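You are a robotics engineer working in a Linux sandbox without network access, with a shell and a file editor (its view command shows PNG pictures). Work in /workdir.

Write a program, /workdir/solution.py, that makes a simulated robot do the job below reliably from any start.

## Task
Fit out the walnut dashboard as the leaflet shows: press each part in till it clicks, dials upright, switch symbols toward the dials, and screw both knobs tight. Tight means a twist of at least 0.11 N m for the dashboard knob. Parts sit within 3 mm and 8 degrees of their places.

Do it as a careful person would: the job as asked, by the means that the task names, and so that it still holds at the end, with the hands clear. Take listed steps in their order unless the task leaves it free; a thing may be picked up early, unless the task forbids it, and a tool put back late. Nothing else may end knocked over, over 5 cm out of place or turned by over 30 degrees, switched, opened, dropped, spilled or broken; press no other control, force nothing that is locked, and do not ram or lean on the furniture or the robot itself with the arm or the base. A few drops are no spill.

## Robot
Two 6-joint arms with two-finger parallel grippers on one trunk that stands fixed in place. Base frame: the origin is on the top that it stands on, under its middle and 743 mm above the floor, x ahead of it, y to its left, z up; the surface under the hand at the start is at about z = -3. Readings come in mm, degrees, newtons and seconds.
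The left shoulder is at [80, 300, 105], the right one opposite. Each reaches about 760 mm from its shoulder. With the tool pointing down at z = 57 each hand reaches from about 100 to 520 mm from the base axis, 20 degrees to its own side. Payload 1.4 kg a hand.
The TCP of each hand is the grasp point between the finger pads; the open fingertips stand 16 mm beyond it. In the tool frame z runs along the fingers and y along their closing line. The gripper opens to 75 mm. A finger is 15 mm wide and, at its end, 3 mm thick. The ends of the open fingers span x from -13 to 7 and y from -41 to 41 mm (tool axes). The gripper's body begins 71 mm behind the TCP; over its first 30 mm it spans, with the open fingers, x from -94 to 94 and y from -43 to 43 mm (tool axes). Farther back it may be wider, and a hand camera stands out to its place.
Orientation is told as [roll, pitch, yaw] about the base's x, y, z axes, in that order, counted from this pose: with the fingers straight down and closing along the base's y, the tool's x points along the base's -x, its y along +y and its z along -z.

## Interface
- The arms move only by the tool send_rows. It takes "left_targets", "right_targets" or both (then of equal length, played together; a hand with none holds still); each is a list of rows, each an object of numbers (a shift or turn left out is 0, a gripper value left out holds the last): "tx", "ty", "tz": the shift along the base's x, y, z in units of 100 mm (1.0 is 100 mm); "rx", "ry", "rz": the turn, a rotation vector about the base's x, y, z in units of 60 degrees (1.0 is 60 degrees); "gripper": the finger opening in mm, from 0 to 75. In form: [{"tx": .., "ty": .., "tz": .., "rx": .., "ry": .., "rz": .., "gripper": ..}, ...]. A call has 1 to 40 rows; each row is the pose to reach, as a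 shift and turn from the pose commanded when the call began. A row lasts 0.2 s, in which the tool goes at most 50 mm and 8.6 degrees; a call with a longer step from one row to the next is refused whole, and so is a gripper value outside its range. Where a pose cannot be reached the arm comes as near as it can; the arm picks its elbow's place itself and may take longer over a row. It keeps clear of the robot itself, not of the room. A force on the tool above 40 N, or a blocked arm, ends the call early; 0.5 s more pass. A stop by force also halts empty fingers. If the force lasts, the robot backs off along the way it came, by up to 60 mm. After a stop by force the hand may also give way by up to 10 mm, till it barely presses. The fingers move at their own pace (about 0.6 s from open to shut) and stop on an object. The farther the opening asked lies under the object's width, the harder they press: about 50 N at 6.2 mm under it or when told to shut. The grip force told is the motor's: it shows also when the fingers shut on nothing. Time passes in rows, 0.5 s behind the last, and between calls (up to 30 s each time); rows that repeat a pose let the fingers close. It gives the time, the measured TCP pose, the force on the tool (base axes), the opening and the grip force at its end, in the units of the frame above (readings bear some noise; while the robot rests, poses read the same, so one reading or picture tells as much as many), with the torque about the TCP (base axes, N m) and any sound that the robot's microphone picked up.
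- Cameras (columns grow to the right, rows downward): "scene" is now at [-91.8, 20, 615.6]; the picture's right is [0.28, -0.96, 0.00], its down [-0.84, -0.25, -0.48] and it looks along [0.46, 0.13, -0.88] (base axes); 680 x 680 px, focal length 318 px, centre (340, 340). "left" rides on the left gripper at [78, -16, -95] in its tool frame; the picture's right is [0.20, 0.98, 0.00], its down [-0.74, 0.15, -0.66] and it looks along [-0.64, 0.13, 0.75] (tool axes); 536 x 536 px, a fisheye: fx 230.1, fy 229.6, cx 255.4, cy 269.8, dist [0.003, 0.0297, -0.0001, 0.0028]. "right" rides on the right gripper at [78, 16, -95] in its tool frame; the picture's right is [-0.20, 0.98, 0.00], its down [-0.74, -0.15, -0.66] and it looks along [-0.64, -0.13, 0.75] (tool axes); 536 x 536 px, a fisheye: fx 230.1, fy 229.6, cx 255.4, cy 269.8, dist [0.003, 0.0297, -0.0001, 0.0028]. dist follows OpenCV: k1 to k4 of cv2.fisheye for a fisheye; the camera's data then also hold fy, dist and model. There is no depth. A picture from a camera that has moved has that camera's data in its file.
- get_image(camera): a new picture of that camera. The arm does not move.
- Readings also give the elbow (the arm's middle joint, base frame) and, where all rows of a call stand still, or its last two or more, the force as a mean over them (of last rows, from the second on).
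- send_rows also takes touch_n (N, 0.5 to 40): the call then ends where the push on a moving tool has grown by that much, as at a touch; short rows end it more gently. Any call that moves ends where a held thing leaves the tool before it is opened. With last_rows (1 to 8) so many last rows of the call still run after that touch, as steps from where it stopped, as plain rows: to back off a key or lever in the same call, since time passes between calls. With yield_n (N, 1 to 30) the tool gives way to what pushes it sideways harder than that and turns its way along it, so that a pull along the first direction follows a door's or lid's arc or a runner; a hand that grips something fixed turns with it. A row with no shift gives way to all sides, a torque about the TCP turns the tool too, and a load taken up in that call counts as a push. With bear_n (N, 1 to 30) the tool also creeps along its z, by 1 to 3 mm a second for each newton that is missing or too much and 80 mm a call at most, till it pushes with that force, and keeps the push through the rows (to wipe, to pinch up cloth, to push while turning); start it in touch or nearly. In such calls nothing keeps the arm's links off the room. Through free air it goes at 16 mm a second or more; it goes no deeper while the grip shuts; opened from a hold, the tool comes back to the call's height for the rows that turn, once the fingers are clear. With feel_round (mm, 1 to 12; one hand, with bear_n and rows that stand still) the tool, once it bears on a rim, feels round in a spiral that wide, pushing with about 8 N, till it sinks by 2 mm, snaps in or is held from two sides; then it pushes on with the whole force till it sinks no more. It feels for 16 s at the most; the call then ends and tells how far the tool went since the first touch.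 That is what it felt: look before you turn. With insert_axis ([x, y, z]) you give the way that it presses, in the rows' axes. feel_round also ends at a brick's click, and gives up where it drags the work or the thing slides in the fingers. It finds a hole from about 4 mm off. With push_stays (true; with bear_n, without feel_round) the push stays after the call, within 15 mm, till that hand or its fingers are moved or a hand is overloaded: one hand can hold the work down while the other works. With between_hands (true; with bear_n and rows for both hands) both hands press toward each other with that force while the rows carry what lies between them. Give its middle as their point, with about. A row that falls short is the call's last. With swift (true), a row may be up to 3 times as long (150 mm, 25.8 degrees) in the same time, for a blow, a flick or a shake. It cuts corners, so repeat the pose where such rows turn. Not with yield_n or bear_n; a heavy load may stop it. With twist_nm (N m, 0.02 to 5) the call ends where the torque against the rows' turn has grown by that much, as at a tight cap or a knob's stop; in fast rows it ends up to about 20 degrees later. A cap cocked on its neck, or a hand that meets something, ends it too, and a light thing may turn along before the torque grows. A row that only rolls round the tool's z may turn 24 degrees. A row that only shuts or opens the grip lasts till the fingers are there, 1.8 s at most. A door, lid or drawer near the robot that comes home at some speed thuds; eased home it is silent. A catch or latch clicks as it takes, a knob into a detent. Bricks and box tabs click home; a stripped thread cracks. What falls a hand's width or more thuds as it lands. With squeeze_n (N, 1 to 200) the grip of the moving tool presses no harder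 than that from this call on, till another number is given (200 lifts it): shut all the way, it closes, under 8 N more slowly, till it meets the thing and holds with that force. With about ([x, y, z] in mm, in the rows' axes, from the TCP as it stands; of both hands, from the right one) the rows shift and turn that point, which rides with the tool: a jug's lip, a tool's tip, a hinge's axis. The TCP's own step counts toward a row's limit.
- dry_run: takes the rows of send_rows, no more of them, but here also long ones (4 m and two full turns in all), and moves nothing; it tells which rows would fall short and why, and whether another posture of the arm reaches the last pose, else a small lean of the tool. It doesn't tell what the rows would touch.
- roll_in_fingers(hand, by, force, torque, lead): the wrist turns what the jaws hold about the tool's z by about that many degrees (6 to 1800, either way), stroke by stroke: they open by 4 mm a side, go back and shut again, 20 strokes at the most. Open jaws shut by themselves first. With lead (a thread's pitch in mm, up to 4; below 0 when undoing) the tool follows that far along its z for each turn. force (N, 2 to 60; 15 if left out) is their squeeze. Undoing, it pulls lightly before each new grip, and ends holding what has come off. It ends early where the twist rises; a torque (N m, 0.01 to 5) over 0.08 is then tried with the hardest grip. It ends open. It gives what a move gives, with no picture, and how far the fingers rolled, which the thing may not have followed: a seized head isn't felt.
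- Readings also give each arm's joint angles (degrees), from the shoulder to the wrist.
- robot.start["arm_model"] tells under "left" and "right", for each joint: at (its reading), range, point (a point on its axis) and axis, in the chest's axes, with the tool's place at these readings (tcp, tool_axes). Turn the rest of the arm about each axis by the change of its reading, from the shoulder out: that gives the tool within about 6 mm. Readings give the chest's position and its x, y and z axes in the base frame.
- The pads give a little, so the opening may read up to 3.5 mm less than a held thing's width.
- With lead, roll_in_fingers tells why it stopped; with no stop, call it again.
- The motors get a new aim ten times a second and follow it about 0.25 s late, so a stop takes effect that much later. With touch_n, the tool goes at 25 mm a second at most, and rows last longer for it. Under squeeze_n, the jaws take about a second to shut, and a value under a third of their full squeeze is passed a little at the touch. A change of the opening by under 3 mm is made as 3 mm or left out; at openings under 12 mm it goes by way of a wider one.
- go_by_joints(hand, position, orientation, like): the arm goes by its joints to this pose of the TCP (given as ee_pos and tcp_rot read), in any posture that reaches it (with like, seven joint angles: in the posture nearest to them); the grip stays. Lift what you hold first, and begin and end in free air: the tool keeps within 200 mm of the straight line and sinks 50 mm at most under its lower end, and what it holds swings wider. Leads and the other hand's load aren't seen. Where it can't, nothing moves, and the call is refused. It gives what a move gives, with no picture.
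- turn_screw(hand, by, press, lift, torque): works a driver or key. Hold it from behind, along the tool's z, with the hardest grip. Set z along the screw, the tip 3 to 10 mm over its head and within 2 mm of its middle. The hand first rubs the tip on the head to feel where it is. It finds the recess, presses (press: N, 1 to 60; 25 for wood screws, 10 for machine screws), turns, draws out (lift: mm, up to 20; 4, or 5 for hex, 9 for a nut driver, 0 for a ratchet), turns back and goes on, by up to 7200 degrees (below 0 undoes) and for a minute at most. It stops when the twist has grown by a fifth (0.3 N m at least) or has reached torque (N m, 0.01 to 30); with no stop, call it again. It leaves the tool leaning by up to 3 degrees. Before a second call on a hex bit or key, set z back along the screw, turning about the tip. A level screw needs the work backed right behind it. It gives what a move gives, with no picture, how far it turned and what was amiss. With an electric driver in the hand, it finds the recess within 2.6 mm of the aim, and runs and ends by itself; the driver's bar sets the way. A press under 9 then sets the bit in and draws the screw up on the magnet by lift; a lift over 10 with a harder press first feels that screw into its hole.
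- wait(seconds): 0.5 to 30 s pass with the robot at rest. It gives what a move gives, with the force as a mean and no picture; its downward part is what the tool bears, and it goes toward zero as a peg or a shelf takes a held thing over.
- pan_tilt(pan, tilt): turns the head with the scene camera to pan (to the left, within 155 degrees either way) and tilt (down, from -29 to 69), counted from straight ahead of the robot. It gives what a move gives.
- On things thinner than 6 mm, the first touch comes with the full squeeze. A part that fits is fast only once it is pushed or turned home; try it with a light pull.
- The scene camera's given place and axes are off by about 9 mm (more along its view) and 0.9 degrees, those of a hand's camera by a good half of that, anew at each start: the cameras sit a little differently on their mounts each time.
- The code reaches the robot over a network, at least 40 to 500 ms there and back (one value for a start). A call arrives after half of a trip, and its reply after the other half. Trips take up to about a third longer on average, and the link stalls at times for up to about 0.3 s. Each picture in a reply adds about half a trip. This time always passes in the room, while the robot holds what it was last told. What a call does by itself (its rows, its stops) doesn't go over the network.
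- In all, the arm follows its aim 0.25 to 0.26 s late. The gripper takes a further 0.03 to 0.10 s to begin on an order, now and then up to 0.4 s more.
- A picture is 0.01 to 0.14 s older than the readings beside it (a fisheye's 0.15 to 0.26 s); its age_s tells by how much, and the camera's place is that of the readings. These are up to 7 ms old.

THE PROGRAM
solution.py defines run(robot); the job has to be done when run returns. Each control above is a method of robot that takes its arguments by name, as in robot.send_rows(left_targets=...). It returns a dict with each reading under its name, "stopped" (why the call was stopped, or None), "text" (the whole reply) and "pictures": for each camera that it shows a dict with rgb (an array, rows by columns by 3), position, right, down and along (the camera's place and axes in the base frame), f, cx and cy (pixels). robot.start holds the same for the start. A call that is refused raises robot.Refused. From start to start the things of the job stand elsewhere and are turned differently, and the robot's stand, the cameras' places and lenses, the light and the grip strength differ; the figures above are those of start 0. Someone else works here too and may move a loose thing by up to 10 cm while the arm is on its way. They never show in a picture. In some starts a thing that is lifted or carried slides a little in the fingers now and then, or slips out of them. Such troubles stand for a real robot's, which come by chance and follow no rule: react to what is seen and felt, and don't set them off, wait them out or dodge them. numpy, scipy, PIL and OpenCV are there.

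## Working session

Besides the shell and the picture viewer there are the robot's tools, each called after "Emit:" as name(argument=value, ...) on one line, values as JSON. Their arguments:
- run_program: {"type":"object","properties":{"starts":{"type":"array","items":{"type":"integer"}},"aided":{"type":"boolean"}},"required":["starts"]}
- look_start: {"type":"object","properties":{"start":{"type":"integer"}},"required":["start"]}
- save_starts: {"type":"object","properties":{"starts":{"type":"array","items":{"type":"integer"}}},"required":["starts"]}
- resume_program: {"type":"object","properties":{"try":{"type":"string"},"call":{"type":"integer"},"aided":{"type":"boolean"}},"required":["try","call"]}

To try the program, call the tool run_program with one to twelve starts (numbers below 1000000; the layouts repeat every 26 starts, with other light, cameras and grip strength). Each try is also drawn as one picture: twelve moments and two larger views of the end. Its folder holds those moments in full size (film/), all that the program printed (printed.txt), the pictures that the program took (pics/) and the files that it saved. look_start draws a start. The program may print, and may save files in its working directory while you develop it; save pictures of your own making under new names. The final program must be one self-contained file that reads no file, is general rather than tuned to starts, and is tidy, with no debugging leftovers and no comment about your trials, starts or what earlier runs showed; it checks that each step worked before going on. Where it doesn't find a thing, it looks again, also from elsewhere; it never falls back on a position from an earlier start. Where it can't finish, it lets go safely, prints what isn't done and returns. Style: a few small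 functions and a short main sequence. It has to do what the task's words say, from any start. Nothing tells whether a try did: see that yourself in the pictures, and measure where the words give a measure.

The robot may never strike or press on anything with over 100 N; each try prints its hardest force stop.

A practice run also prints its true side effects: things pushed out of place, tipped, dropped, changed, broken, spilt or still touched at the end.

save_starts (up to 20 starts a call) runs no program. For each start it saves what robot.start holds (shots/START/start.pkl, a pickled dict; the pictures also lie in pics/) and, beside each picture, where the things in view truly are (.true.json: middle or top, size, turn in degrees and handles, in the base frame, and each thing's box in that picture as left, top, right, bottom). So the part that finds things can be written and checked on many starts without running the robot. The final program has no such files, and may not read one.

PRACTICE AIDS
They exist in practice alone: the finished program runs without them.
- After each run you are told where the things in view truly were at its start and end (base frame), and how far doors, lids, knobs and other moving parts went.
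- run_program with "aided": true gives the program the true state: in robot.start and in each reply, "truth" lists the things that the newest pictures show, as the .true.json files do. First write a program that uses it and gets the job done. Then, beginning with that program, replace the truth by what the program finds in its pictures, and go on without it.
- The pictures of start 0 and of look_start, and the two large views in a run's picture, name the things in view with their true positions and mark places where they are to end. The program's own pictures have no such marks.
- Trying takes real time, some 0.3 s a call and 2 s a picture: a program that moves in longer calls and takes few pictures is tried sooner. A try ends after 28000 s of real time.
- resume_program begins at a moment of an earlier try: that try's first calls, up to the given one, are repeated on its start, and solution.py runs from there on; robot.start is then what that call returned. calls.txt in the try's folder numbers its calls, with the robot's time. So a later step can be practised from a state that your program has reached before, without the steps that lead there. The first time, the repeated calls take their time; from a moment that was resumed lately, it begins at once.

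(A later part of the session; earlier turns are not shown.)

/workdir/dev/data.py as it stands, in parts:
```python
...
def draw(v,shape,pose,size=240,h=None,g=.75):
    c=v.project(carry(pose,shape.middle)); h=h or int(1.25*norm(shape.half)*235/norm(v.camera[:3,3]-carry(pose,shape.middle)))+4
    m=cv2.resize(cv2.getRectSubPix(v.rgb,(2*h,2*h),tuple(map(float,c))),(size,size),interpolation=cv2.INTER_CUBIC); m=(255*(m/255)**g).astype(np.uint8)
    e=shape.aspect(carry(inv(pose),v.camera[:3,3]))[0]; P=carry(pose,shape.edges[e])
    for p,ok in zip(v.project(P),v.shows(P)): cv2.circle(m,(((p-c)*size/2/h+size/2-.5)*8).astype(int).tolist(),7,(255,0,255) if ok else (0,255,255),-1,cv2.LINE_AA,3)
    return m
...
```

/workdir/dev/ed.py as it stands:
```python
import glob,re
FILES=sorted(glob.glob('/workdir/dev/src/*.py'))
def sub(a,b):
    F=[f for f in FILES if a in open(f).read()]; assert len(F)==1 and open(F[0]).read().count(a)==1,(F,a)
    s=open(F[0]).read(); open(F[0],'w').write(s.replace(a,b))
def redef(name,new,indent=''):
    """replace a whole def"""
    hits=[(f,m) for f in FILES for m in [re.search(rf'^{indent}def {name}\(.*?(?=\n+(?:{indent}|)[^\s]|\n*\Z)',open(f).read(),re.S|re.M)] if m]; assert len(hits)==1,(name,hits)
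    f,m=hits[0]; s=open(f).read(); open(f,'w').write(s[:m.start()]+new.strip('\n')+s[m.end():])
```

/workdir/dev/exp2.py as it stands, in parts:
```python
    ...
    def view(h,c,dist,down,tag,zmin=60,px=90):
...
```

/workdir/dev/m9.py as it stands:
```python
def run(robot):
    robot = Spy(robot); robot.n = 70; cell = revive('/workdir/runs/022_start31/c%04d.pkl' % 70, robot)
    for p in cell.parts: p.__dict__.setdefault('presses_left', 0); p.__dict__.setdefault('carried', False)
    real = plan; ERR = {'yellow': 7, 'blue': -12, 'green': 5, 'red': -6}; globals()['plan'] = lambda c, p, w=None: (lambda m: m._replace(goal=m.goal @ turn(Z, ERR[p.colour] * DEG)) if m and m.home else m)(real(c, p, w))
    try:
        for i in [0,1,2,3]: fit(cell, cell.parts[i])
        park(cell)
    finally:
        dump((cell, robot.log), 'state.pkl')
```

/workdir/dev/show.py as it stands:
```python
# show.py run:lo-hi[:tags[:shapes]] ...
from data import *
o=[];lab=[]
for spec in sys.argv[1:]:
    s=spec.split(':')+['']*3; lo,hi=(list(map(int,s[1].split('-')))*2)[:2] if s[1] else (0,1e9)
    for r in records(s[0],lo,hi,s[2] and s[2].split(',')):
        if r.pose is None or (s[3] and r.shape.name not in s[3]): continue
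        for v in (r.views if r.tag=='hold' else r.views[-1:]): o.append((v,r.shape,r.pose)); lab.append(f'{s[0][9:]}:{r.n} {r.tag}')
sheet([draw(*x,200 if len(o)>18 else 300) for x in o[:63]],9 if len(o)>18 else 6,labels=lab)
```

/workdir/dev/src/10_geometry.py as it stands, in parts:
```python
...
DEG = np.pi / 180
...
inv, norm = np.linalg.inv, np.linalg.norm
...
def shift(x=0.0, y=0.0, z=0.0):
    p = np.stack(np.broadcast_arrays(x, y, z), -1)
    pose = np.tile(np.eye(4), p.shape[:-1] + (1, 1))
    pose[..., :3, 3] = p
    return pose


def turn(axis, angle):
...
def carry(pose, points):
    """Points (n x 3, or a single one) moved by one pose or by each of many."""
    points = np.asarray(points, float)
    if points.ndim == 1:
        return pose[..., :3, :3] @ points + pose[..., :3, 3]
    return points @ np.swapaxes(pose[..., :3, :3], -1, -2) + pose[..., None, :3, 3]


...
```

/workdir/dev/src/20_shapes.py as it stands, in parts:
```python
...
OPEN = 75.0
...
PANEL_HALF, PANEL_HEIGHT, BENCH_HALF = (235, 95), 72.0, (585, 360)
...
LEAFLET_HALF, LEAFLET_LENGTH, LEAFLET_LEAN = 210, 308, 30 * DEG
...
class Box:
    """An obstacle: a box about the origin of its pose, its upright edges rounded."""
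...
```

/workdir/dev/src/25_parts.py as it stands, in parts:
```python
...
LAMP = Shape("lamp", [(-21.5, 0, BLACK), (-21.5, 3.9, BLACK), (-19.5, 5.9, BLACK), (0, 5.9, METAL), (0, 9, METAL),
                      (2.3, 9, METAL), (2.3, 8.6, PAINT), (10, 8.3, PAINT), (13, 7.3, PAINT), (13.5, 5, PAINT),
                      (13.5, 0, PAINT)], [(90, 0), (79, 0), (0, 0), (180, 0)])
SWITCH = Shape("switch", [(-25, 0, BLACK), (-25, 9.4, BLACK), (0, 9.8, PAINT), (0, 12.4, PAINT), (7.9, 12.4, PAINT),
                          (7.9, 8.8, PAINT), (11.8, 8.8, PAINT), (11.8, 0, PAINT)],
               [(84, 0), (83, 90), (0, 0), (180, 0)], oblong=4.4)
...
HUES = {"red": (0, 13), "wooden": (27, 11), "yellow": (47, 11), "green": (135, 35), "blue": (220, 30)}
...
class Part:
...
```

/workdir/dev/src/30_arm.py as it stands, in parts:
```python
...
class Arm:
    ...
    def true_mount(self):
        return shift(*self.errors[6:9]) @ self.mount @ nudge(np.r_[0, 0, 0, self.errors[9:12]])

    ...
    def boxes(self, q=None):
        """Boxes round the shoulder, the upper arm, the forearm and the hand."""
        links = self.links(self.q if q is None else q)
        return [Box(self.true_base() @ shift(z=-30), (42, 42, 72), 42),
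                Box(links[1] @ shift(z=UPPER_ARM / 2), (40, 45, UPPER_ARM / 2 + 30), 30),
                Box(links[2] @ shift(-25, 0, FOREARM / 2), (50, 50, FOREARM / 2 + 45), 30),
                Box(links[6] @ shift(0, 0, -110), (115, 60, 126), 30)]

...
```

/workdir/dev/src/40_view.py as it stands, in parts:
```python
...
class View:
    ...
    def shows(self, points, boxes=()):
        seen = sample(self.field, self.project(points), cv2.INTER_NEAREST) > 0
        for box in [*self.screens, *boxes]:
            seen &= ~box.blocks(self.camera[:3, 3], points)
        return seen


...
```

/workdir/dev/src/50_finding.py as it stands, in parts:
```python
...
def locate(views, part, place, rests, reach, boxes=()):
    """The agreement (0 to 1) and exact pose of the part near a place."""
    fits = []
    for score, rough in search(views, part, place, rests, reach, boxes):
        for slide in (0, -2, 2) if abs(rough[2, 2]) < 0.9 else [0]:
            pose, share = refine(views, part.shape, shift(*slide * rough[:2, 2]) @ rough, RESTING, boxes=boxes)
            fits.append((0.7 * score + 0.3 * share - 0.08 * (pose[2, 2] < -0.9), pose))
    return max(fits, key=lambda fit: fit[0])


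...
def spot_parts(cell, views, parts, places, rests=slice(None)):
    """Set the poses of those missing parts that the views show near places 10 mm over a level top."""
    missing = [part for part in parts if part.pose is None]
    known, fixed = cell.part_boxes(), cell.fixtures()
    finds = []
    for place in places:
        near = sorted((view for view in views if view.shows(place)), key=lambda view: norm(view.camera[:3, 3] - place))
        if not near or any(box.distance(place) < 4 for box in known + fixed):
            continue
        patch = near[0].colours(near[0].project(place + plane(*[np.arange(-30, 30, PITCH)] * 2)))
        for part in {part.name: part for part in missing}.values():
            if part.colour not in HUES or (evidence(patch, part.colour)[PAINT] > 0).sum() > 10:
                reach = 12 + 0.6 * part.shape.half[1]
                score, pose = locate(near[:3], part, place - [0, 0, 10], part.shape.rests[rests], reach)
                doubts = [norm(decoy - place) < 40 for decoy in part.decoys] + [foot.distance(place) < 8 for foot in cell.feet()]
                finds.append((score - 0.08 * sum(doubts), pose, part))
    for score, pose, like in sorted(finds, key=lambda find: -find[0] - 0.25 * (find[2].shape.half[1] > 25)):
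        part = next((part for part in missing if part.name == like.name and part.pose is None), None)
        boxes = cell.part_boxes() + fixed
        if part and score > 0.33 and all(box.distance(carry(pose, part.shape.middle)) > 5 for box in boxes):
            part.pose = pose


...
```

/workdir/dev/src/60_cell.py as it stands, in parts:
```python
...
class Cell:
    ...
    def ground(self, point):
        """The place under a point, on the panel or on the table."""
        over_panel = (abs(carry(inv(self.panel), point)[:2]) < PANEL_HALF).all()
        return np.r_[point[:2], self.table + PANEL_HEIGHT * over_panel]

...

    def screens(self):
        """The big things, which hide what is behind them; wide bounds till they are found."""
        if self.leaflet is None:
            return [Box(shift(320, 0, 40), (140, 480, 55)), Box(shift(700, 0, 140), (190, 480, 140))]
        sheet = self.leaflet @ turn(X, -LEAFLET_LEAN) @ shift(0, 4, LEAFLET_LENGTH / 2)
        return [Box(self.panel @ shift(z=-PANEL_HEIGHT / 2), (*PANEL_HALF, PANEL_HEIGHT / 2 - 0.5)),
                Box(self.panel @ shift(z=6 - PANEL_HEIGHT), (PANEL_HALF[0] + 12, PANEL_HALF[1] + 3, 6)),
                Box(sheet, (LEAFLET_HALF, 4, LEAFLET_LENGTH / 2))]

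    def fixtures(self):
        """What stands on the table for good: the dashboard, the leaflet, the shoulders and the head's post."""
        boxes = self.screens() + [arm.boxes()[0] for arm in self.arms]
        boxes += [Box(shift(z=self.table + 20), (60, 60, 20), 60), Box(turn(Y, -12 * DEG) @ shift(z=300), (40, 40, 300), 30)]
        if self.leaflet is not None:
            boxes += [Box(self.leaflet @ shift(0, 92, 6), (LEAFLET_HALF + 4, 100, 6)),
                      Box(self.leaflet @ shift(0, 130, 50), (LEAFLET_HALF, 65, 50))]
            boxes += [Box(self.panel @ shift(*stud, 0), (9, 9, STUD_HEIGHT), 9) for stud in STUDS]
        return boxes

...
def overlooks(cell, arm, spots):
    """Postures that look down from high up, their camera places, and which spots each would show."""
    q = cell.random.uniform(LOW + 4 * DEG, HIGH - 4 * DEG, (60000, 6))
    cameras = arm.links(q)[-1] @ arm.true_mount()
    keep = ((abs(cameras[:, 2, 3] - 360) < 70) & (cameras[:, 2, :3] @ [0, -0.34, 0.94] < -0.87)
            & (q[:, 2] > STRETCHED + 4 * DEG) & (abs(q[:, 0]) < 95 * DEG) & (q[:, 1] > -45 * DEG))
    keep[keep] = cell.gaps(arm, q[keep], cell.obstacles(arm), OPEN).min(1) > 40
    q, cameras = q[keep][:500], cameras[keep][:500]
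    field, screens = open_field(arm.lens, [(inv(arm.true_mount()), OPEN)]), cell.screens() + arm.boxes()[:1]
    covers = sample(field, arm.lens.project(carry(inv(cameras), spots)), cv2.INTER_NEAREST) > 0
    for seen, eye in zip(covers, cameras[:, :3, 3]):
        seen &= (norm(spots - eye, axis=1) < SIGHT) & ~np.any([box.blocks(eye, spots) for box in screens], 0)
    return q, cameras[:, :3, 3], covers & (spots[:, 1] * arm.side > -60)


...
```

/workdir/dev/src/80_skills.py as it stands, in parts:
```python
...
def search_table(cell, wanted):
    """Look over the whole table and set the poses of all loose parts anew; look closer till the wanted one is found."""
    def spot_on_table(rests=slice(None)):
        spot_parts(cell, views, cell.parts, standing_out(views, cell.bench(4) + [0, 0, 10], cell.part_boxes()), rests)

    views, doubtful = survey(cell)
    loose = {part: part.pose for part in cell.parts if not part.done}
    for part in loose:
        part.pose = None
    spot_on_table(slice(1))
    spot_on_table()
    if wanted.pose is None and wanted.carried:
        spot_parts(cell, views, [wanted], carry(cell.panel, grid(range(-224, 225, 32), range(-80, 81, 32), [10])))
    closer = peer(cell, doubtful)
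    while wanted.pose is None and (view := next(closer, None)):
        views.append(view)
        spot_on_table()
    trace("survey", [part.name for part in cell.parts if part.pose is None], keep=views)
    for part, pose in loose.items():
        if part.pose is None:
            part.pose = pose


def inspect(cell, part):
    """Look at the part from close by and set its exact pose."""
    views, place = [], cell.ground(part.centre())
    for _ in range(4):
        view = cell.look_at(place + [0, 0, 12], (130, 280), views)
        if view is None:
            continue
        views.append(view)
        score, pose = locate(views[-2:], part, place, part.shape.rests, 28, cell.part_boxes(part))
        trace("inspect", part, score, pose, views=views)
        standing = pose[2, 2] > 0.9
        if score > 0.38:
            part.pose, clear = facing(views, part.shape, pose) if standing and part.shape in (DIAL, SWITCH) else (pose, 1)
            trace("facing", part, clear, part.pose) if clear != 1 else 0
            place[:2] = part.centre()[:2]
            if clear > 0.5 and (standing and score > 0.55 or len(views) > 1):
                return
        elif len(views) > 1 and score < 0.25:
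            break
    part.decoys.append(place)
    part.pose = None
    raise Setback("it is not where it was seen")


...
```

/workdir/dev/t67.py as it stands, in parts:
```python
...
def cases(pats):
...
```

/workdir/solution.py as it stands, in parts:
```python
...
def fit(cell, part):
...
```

```bash
cd /workdir/dev; python - <<'E'
from ed import *
sub("""    return max(fits, key=lambda fit: fit[0])
""","""    score, pose = max(fits, key=lambda fit: fit[0])
    seen = max(view.shows(carry(pose, part.shape.facets)).mean() for view in views)
    return score * min(1, seen / (0.4 if part.colour in HUES else 0.8)), pose  # a glimpse tells little but for its hue
""")
redef('screens','''
    def screens(self):
        """The big things, which hide what is behind them; wide bounds till they are found."""
        posts = [arm.boxes()[0] for arm in self.arms] + [Box(turn(Y, -12 * DEG) @ shift(z=300), (40, 40, 300), 30)]
        if self.leaflet is None:
            return [Box(shift(320, 0, 40), (140, 480, 55)), Box(shift(690, 0, 140), (200, 520, 140)), *posts]
        sheet = self.leaflet @ turn(X, -LEAFLET_LEAN) @ shift(0, 4, LEAFLET_LENGTH / 2)
        return [Box(self.panel @ shift(z=-PANEL_HEIGHT / 2), (*PANEL_HALF, PANEL_HEIGHT / 2 - 0.5)),
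                Box(self.panel @ shift(z=6 - PANEL_HEIGHT), (PANEL_HALF[0] + 12, PANEL_HALF[1] + 3, 6)),
                Box(sheet, (LEAFLET_HALF, 4, LEAFLET_LENGTH / 2)), *posts]
''','    ')
sub("""        boxes = self.screens() + [arm.boxes()[0] for arm in self.arms]
        boxes += [Box(shift(z=self.table + 20), (60, 60, 20), 60), Box(turn(Y, -12 * DEG) @ shift(z=300), (40, 40, 300), 30)]
""","""        boxes = self.screens() + [Box(shift(z=self.table + 20), (60, 60, 20), 60)]
""")
sub("[(inv(arm.true_mount()), OPEN)]), cell.screens() + arm.boxes()[:1]","[(inv(arm.true_mount()), OPEN)]), cell.screens()")
sub("""    while wanted.pose is None and (view := next(closer, None)):""","""    while any(part.pose is None for part in loose) and (view := next(closer, None)):""")
sub("look closer till the wanted one is found.","look closer till all are found.")
E
cat > t70.py <<'E'
from t67 import *
o=[]
for run,r,cell,T in cases(['024_start63','024_start53']):
    for k,x in T:
        if k==((LAMP,'blue') if '63' in run else (SWITCH,'white')):
            near=sorted((v for v in r.views if v.shows(x)),key=lambda v:norm(v.camera[:3,3]-x))[:3]
            s,p=locate(near,Part(*k),cell.ground(x),k[0].rests[:1],18); print(s)
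            o+=[draw(v,k[0],p,300,30) for v in near]
sheet(o,6)
E
python t70.py; cp ../v/a.png ../v/b.png; for s in "61 545 580" "63 600 650" "64 848 872"; do set -- $s; awk "\$1>=$2 && \$1<=$3" ../runs/024_start$1/trace.txt | grep -v register | cut -c1-140; echo; done; python show.py 024_start61:545-578:inspect,before 024_start63:620-648:inspect,before 024_start64:848-870:inspect,before
```

```text
0.4156441167325183
0.24757115516766942
547 before red lamp 0.39 [51.1 523.2 10.9] tilt 0 moved [1.8 1.3 0. ] [0. 0. 0.]
550 before red lamp 0.37 [51.1 523.4 10.9] tilt 0 moved [1.8 1.5 0. ] [0. 0. 0.]
553 grip red lamp [0.6 0.5 1. ] 0.00 18.00
555 SETBACK red lamp the fingers missed it
557 inspect red lamp 0.78 [49.2 519.3 10.8] tilt 0
557 plan red lamp left 0.52 18.00 4 4 [307.6 198.2 61.3] tilt 0
560 before red lamp 0.44 [50.2 520.7 10.8] tilt 0 moved [1.1 1.3 -0. ] [0. 0. 0.]
562 before red lamp 0.42 [50.4 520.5 10.8] tilt 0 moved [1.2 1.2 -0. ] [0. 0. 0.]
564 grip red lamp [-0.6 -0.2 0.1] 0.00 18.00
566 SETBACK red lamp the fingers missed it
568 inspect red lamp 0.71 [60.6 520.7 2. ] tilt 79
570 inspect red lamp 0.67 [60.2 520.3 2. ] tilt 79
570 plan red lamp left 1.36 18.00 -34 44 [307.6 198.2 61.3] tilt 0
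573 before red lamp 0.92 [60.2 520.4 2. ] tilt 79 moved [-0.1 0.1 -0.1] [0. 0. 0.1]
576 before red lamp 0.88 [60.4 520.5 2. ] tilt 79 moved [0.2 0.2 -0.1] [0. 0. 0.1]
580 grip red lamp [-0.5 -0.3 -0.3] 17.70 18.00

600 inspect blue lamp 0.76 [491.5 -554.5 3. ] tilt 90
602 inspect blue lamp 0.68 [491.7 -554.4 3. ] tilt 90
602 pinch blue lamp 2.06 right
605 before blue lamp 0.89 [492.6 -555.3 3. ] tilt 90 moved [0.9 -0.9 0.1] [0. 0. 0.1]
608 before blue lamp 0.90 [492.8 -555.2 3.1] tilt 90 moved [1.1 -0.8 0.1] [-0. 0. 0.1]
610 grip blue lamp [-0.1 0.8 0.6] 17.80 73.00
618 put blue lamp -0.06 [0.1 -0.3 0. ]
622 inspect blue lamp 0.76 [348.4 -506.7 11.5] tilt 0
622 plan blue lamp right 0.29 18.00 4 4 [307.6 -258.3 62. ] tilt 0
625 before blue lamp 0.48 [348.9 -507.8 11.5] tilt 0 moved [0.5 -1.2 0.1] [0. 0. -0.]
628 before blue lamp 0.45 [348.9 -508.1 11.5] tilt 0 moved [0.5 -1.4 0.1] [0. 0. -0.]
635 grip blue lamp [0.2 0. 0.7] 0.00 18.00
637 SETBACK blue lamp the fingers missed it
639 inspect blue lamp 0.73 [359.9 -510.3 2.7] tilt 79
641 inspect blue lamp 0.73 [359.5 -510.6 2.7] tilt 79
641 plan blue lamp right 5.91 18.00 -12 -12 [25.5 -107.3 2.7] tilt 79
644 before blue lamp 0.94 [359.4 -509.7 2.6] tilt 79 moved [-0.1 0.9 -0.1] [0. -0. 0.1]
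646 before blue lamp 0.92 [359.3 -509.7 2.5] tilt 79 moved [-0.2 0.9 -0.1] [-0. -0. 0.1]
648 grip blue lamp [-0.6 -0.5 -0.4] 17.80 18.00

848 inspect blue lamp 0.72 [220.8 -519.3 15.3] tilt 0
848 plan blue lamp right 0.30 18.00 4 4 [343.2 -164.3 65.8] tilt 0
851 before blue lamp 0.41 [219.7 -522.9 15.5] tilt 0 moved [-1.1 -3.5 0.2] [0. 0. 0.]
854 before blue lamp 0.44 [219.5 -523.2 15.5] tilt 0 moved [-1.3 -3.8 0.2] [0. 0. 0.]
857 grip blue lamp [-0.1 0.3 -0.5] 0.00 18.00
859 SETBACK blue lamp the fingers missed it
861 inspect blue lamp 0.72 [211. -527.8 6.5] tilt 79
863 inspect blue lamp 0.74 [211. -527.6 6.5] tilt 79
863 plan blue lamp right 1.37 18.00 -26 52 [343.2 -164.3 65.8] tilt 0
866 before blue lamp 0.78 [211.2 -527.6 6.5] tilt 79 moved [0.2 -0. -0.1] [0. 0. 0.1]
869 before blue lamp 0.80 [211.2 -527.9 6.5] tilt 79 moved [0.3 -0.3 -0.1] [0. 0. 0.1]
872 grip blue lamp [0.4 0.4 -0.3] 17.50 18.00
```

View /workdir/v/b.png

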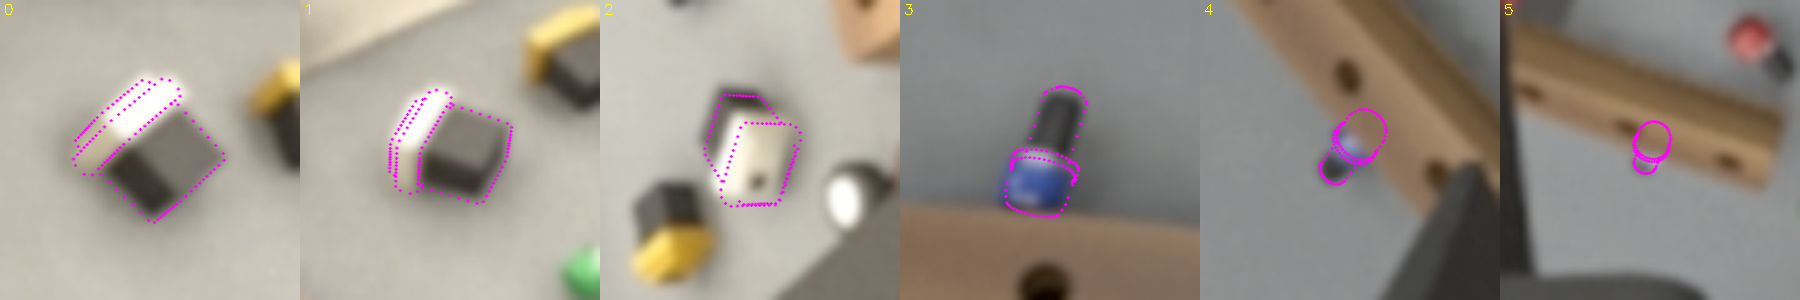

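View /workdir/v/a.png

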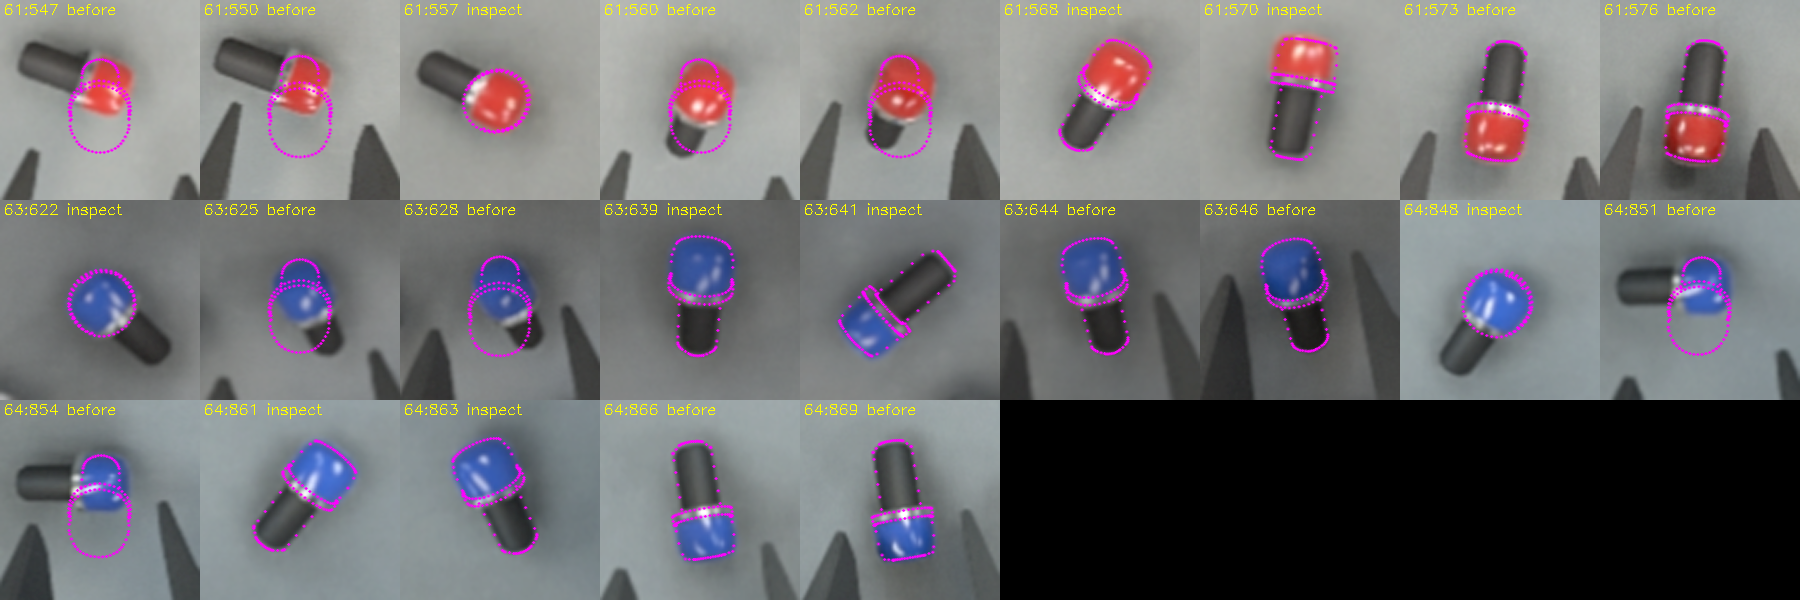

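```bash
cd /workdir/dev; python - <<'E'
from ed import *
sub("if clear > 0.5 and (standing and score > 0.55 or len(views) > 1):","if clear > 0.5 and (len(views) > 1 or standing and score > 0.55 and part.shape is not LAMP):")
sub("near = sorted((view for view in views if view.shows(place)), key","near = sorted((view for view in views if view.shows(place, known)), key")
sub("part.shape.rests[rests], reach)","part.shape.rests[rests], reach, known)")
sub("seen = max(view.shows(carry(pose, part.shape.facets)).mean() for view in views)","seen = max(view.shows(carry(pose, part.shape.facets), boxes).mean() for view in views)")
E
for s in "76 385 475" "55 700 750" "77 1080 1105"; do set -- $s; awk "\$1>=$2 && \$1<=$3" ../runs/024_start$1/trace.txt | grep -v -E "register|before|inspect" | cut -c1-140; echo; done; python show.py 024_start76:385-475:hold 024_start55:700-750:hold 024_start77:1080-1105:hold
```

```text
392 grip black vent [0.4 0.6 0.8] 57.00 57.20
395 watch 77 0.96
399 hold black vent 0.79 [361.9 -56.7 102.9] tilt 16 moved [-0.3 -0.3 1.1] [0. -15.9 -0. ]
402 hold black vent 0.79 [371.2 -62.8 94. ] tilt 8 moved [0.4 -0.1 -0.4] [-0.1 0.3 0. ]
407 peck black vent 0 [-14.3 15.7 2.4] -1.89 [-0.6 0. -9.8]
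410 hold black vent 0.82 [364.5 -59.2 91.5] tilt 34 moved [0.5 0. -1.1] [0.2 42.5 -0.1]
416 hold black vent 0.79 [361.3 -51.6 101.4] tilt 1 moved [0.1 0. -0.3] [0.1 0.9 -0.1]
428 peck black vent 1 [1. 0.4 -0.7] -2.11 [-0.8 0.4 -2. ]
431 hold black vent 0.79 [358. -50. 97.6] tilt 1 moved [0. 0. 0.] [-0. -0. 0.]
436 hold black vent 0.81 [361. -53.3 101.9] tilt 1 moved [-0.1 0. -0.3] [0. -0.9 -0. ]
448 peck black vent 2 [-1.4 -0.1 -0.4] -1.19 [-1.3 1.1 -1.2]
451 hold black vent 0.76 [359.4 -50.6 97.5] tilt 1 moved [0. 0. 0.4] [-0.1 0.8 0.1]
454 hold black vent 0.83 [360.1 -51.3 99.9] tilt 1 moved [0.1 -0. -0. ] [-0. 0.1 0. ]
466 peck black vent 3 [-0. 0.3 -0.7] -10.00 [0.5 0.6 -10. ]
469 caught black vent 3.46
471 hold black vent 0.70 [360.6 -51.5 82.3] tilt 5 moved [0.9 0. -0.1] [0. -4.2 -0. ]
471 dipped -1.49 0.46 -11.12

705 peck red lamp 1 [-0. -0.3 0.1] -3.87 [0.3 -0.8 -2.9]
707 hold red lamp 0.95 [285.1 202.4 101.4] tilt 0 moved [0.2 -0.1 -0.3] [0. 0.4 -0. ]
709 hold red lamp 0.88 [285.1 205. 92. ] tilt 0 moved [-1.2 -0.2 1.9] [0.1 -0.5 -0. ]
723 peck red lamp 2 [-0.1 0.1 -1.6] -4.52 [-1.2 -2.2 -3.2]
725 hold red lamp 0.92 [283.4 201.6 100.6] tilt 1 moved [0.3 0.1 -0.7] [0.1 1.4 -0. ]
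729 hold red lamp 0.78 [282.9 200.6 88.4] tilt 22 moved [-1.3 0.4 2.8] [-0. 21.5 0. ]
743 peck red lamp 3 [-0.8 -0.7 -2.8] -9.01 [-0.3 1.1 -9. ]
746 caught red lamp 1.90
747 hold red lamp 0.85 [284. 202.7 82.2] tilt 27 moved [3.7 -0.2 -4.1] [0.1 -25.7 -0.1]
747 dipped -1.36 1.76 -5.27
747 sink red lamp 14 0 -1.00

1080 hold green switch 0.85 [278.5 104. 95.9] tilt 0 moved [0. 0.1 0.1] [-0. 0. -0.]
1088 peck green switch 0 [-0.1 -0.1 0.7] -9.80 [0.2 0.3 -9.8]
1090 hold green switch 0.86 [277.6 97.8 79.5] tilt 22 moved [-2.7 0.3 1.9] [-0. -22.2 -0. ]
1090 dipped 4.03 0.30 -11.59
1094 sink green switch 11 11 -0.06
1104 ! send_rows None heard: snap
1104 press green switch left 1 [-1.1 -0.2 -1. ] 28.20 [-1.5 2.1 18. ]
1105 ==== yellow switch
```

View /workdir/v/a.png

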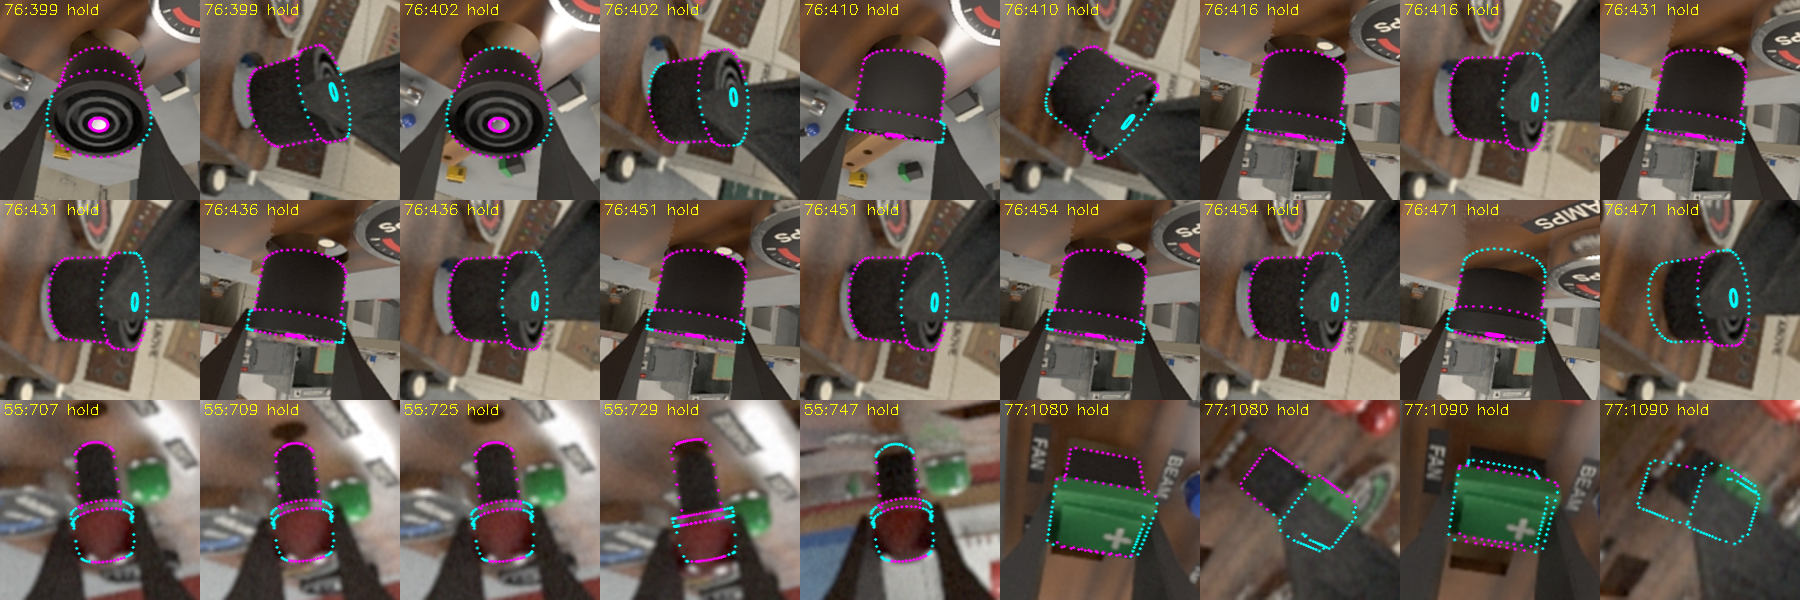

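```bash
cd /workdir/dev; wc -l src/*.py; cat build.sh; cat m7.py; cat res.sh; cat ed.py; df -h /workdir | tail -1
```

```text
   98 src/10_geometry.py
   84 src/20_shapes.py
  106 src/25_parts.py
  208 src/30_arm.py
  126 src/40_view.py
  200 src/50_finding.py
  285 src/60_cell.py
  173 src/70_planning.py
  360 src/80_skills.py
   82 src/90_main.py
 1722 total
#!/bin/bash
# build.sh main.py : dev build
cd /workdir/dev; cat src/*.py harness.py "$@" > ../solution.py; python -m py_compile ../solution.py && wc -l ../solution.py
real_run = run


def run(robot):
    robot = Spy(robot)
    try:
        real_run(robot)
    finally:
        dump((CELL[0] if CELL else None, robot.log), 'state.pkl')
        print('calls', robot.n, 'pictures', robot.pics, 'cpu', int(time.process_time()), 't', robot.log[-1][3].get('t'))
#!/bin/bash
# res.sh run call "part indices"
cat > /workdir/dev/m9.py <<F
def run(robot):
    robot = Spy(robot); robot.n = $2; cell = revive('/workdir/runs/$1/c%04d.pkl' % $2, robot)
    for p in cell.parts: p.__dict__.setdefault('presses_left', 0); p.__dict__.setdefault('carried', False)
    $4
    try:
        for i in [$3]: fit(cell, cell.parts[i])
        park(cell)
    finally:
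        dump((cell, robot.log), 'state.pkl')
F
/workdir/dev/build.sh m9.py
import glob,re
FILES=sorted(glob.glob('/workdir/dev/src/*.py'))
def sub(a,b):
    F=[f for f in FILES if a in open(f).read()]; assert len(F)==1 and open(F[0]).read().count(a)==1,(F,a)
    s=open(F[0]).read(); open(F[0],'w').write(s.replace(a,b))
def redef(name,new,indent=''):
    """replace a whole def"""
    hits=[(f,m) for f in FILES for m in [re.search(rf'^{indent}def {name}\(.*?(?=\n+(?:{indent}|)[^\s]|\n*\Z)',open(f).read(),re.S|re.M)] if m]; assert len(hits)==1,(name,hits)
    f,m=hits[0]; s=open(f).read(); open(f,'w').write(s[:m.start()]+new.strip('\n')+s[m.end():])
/dev/vda        252G   19G   64G  23% /
```

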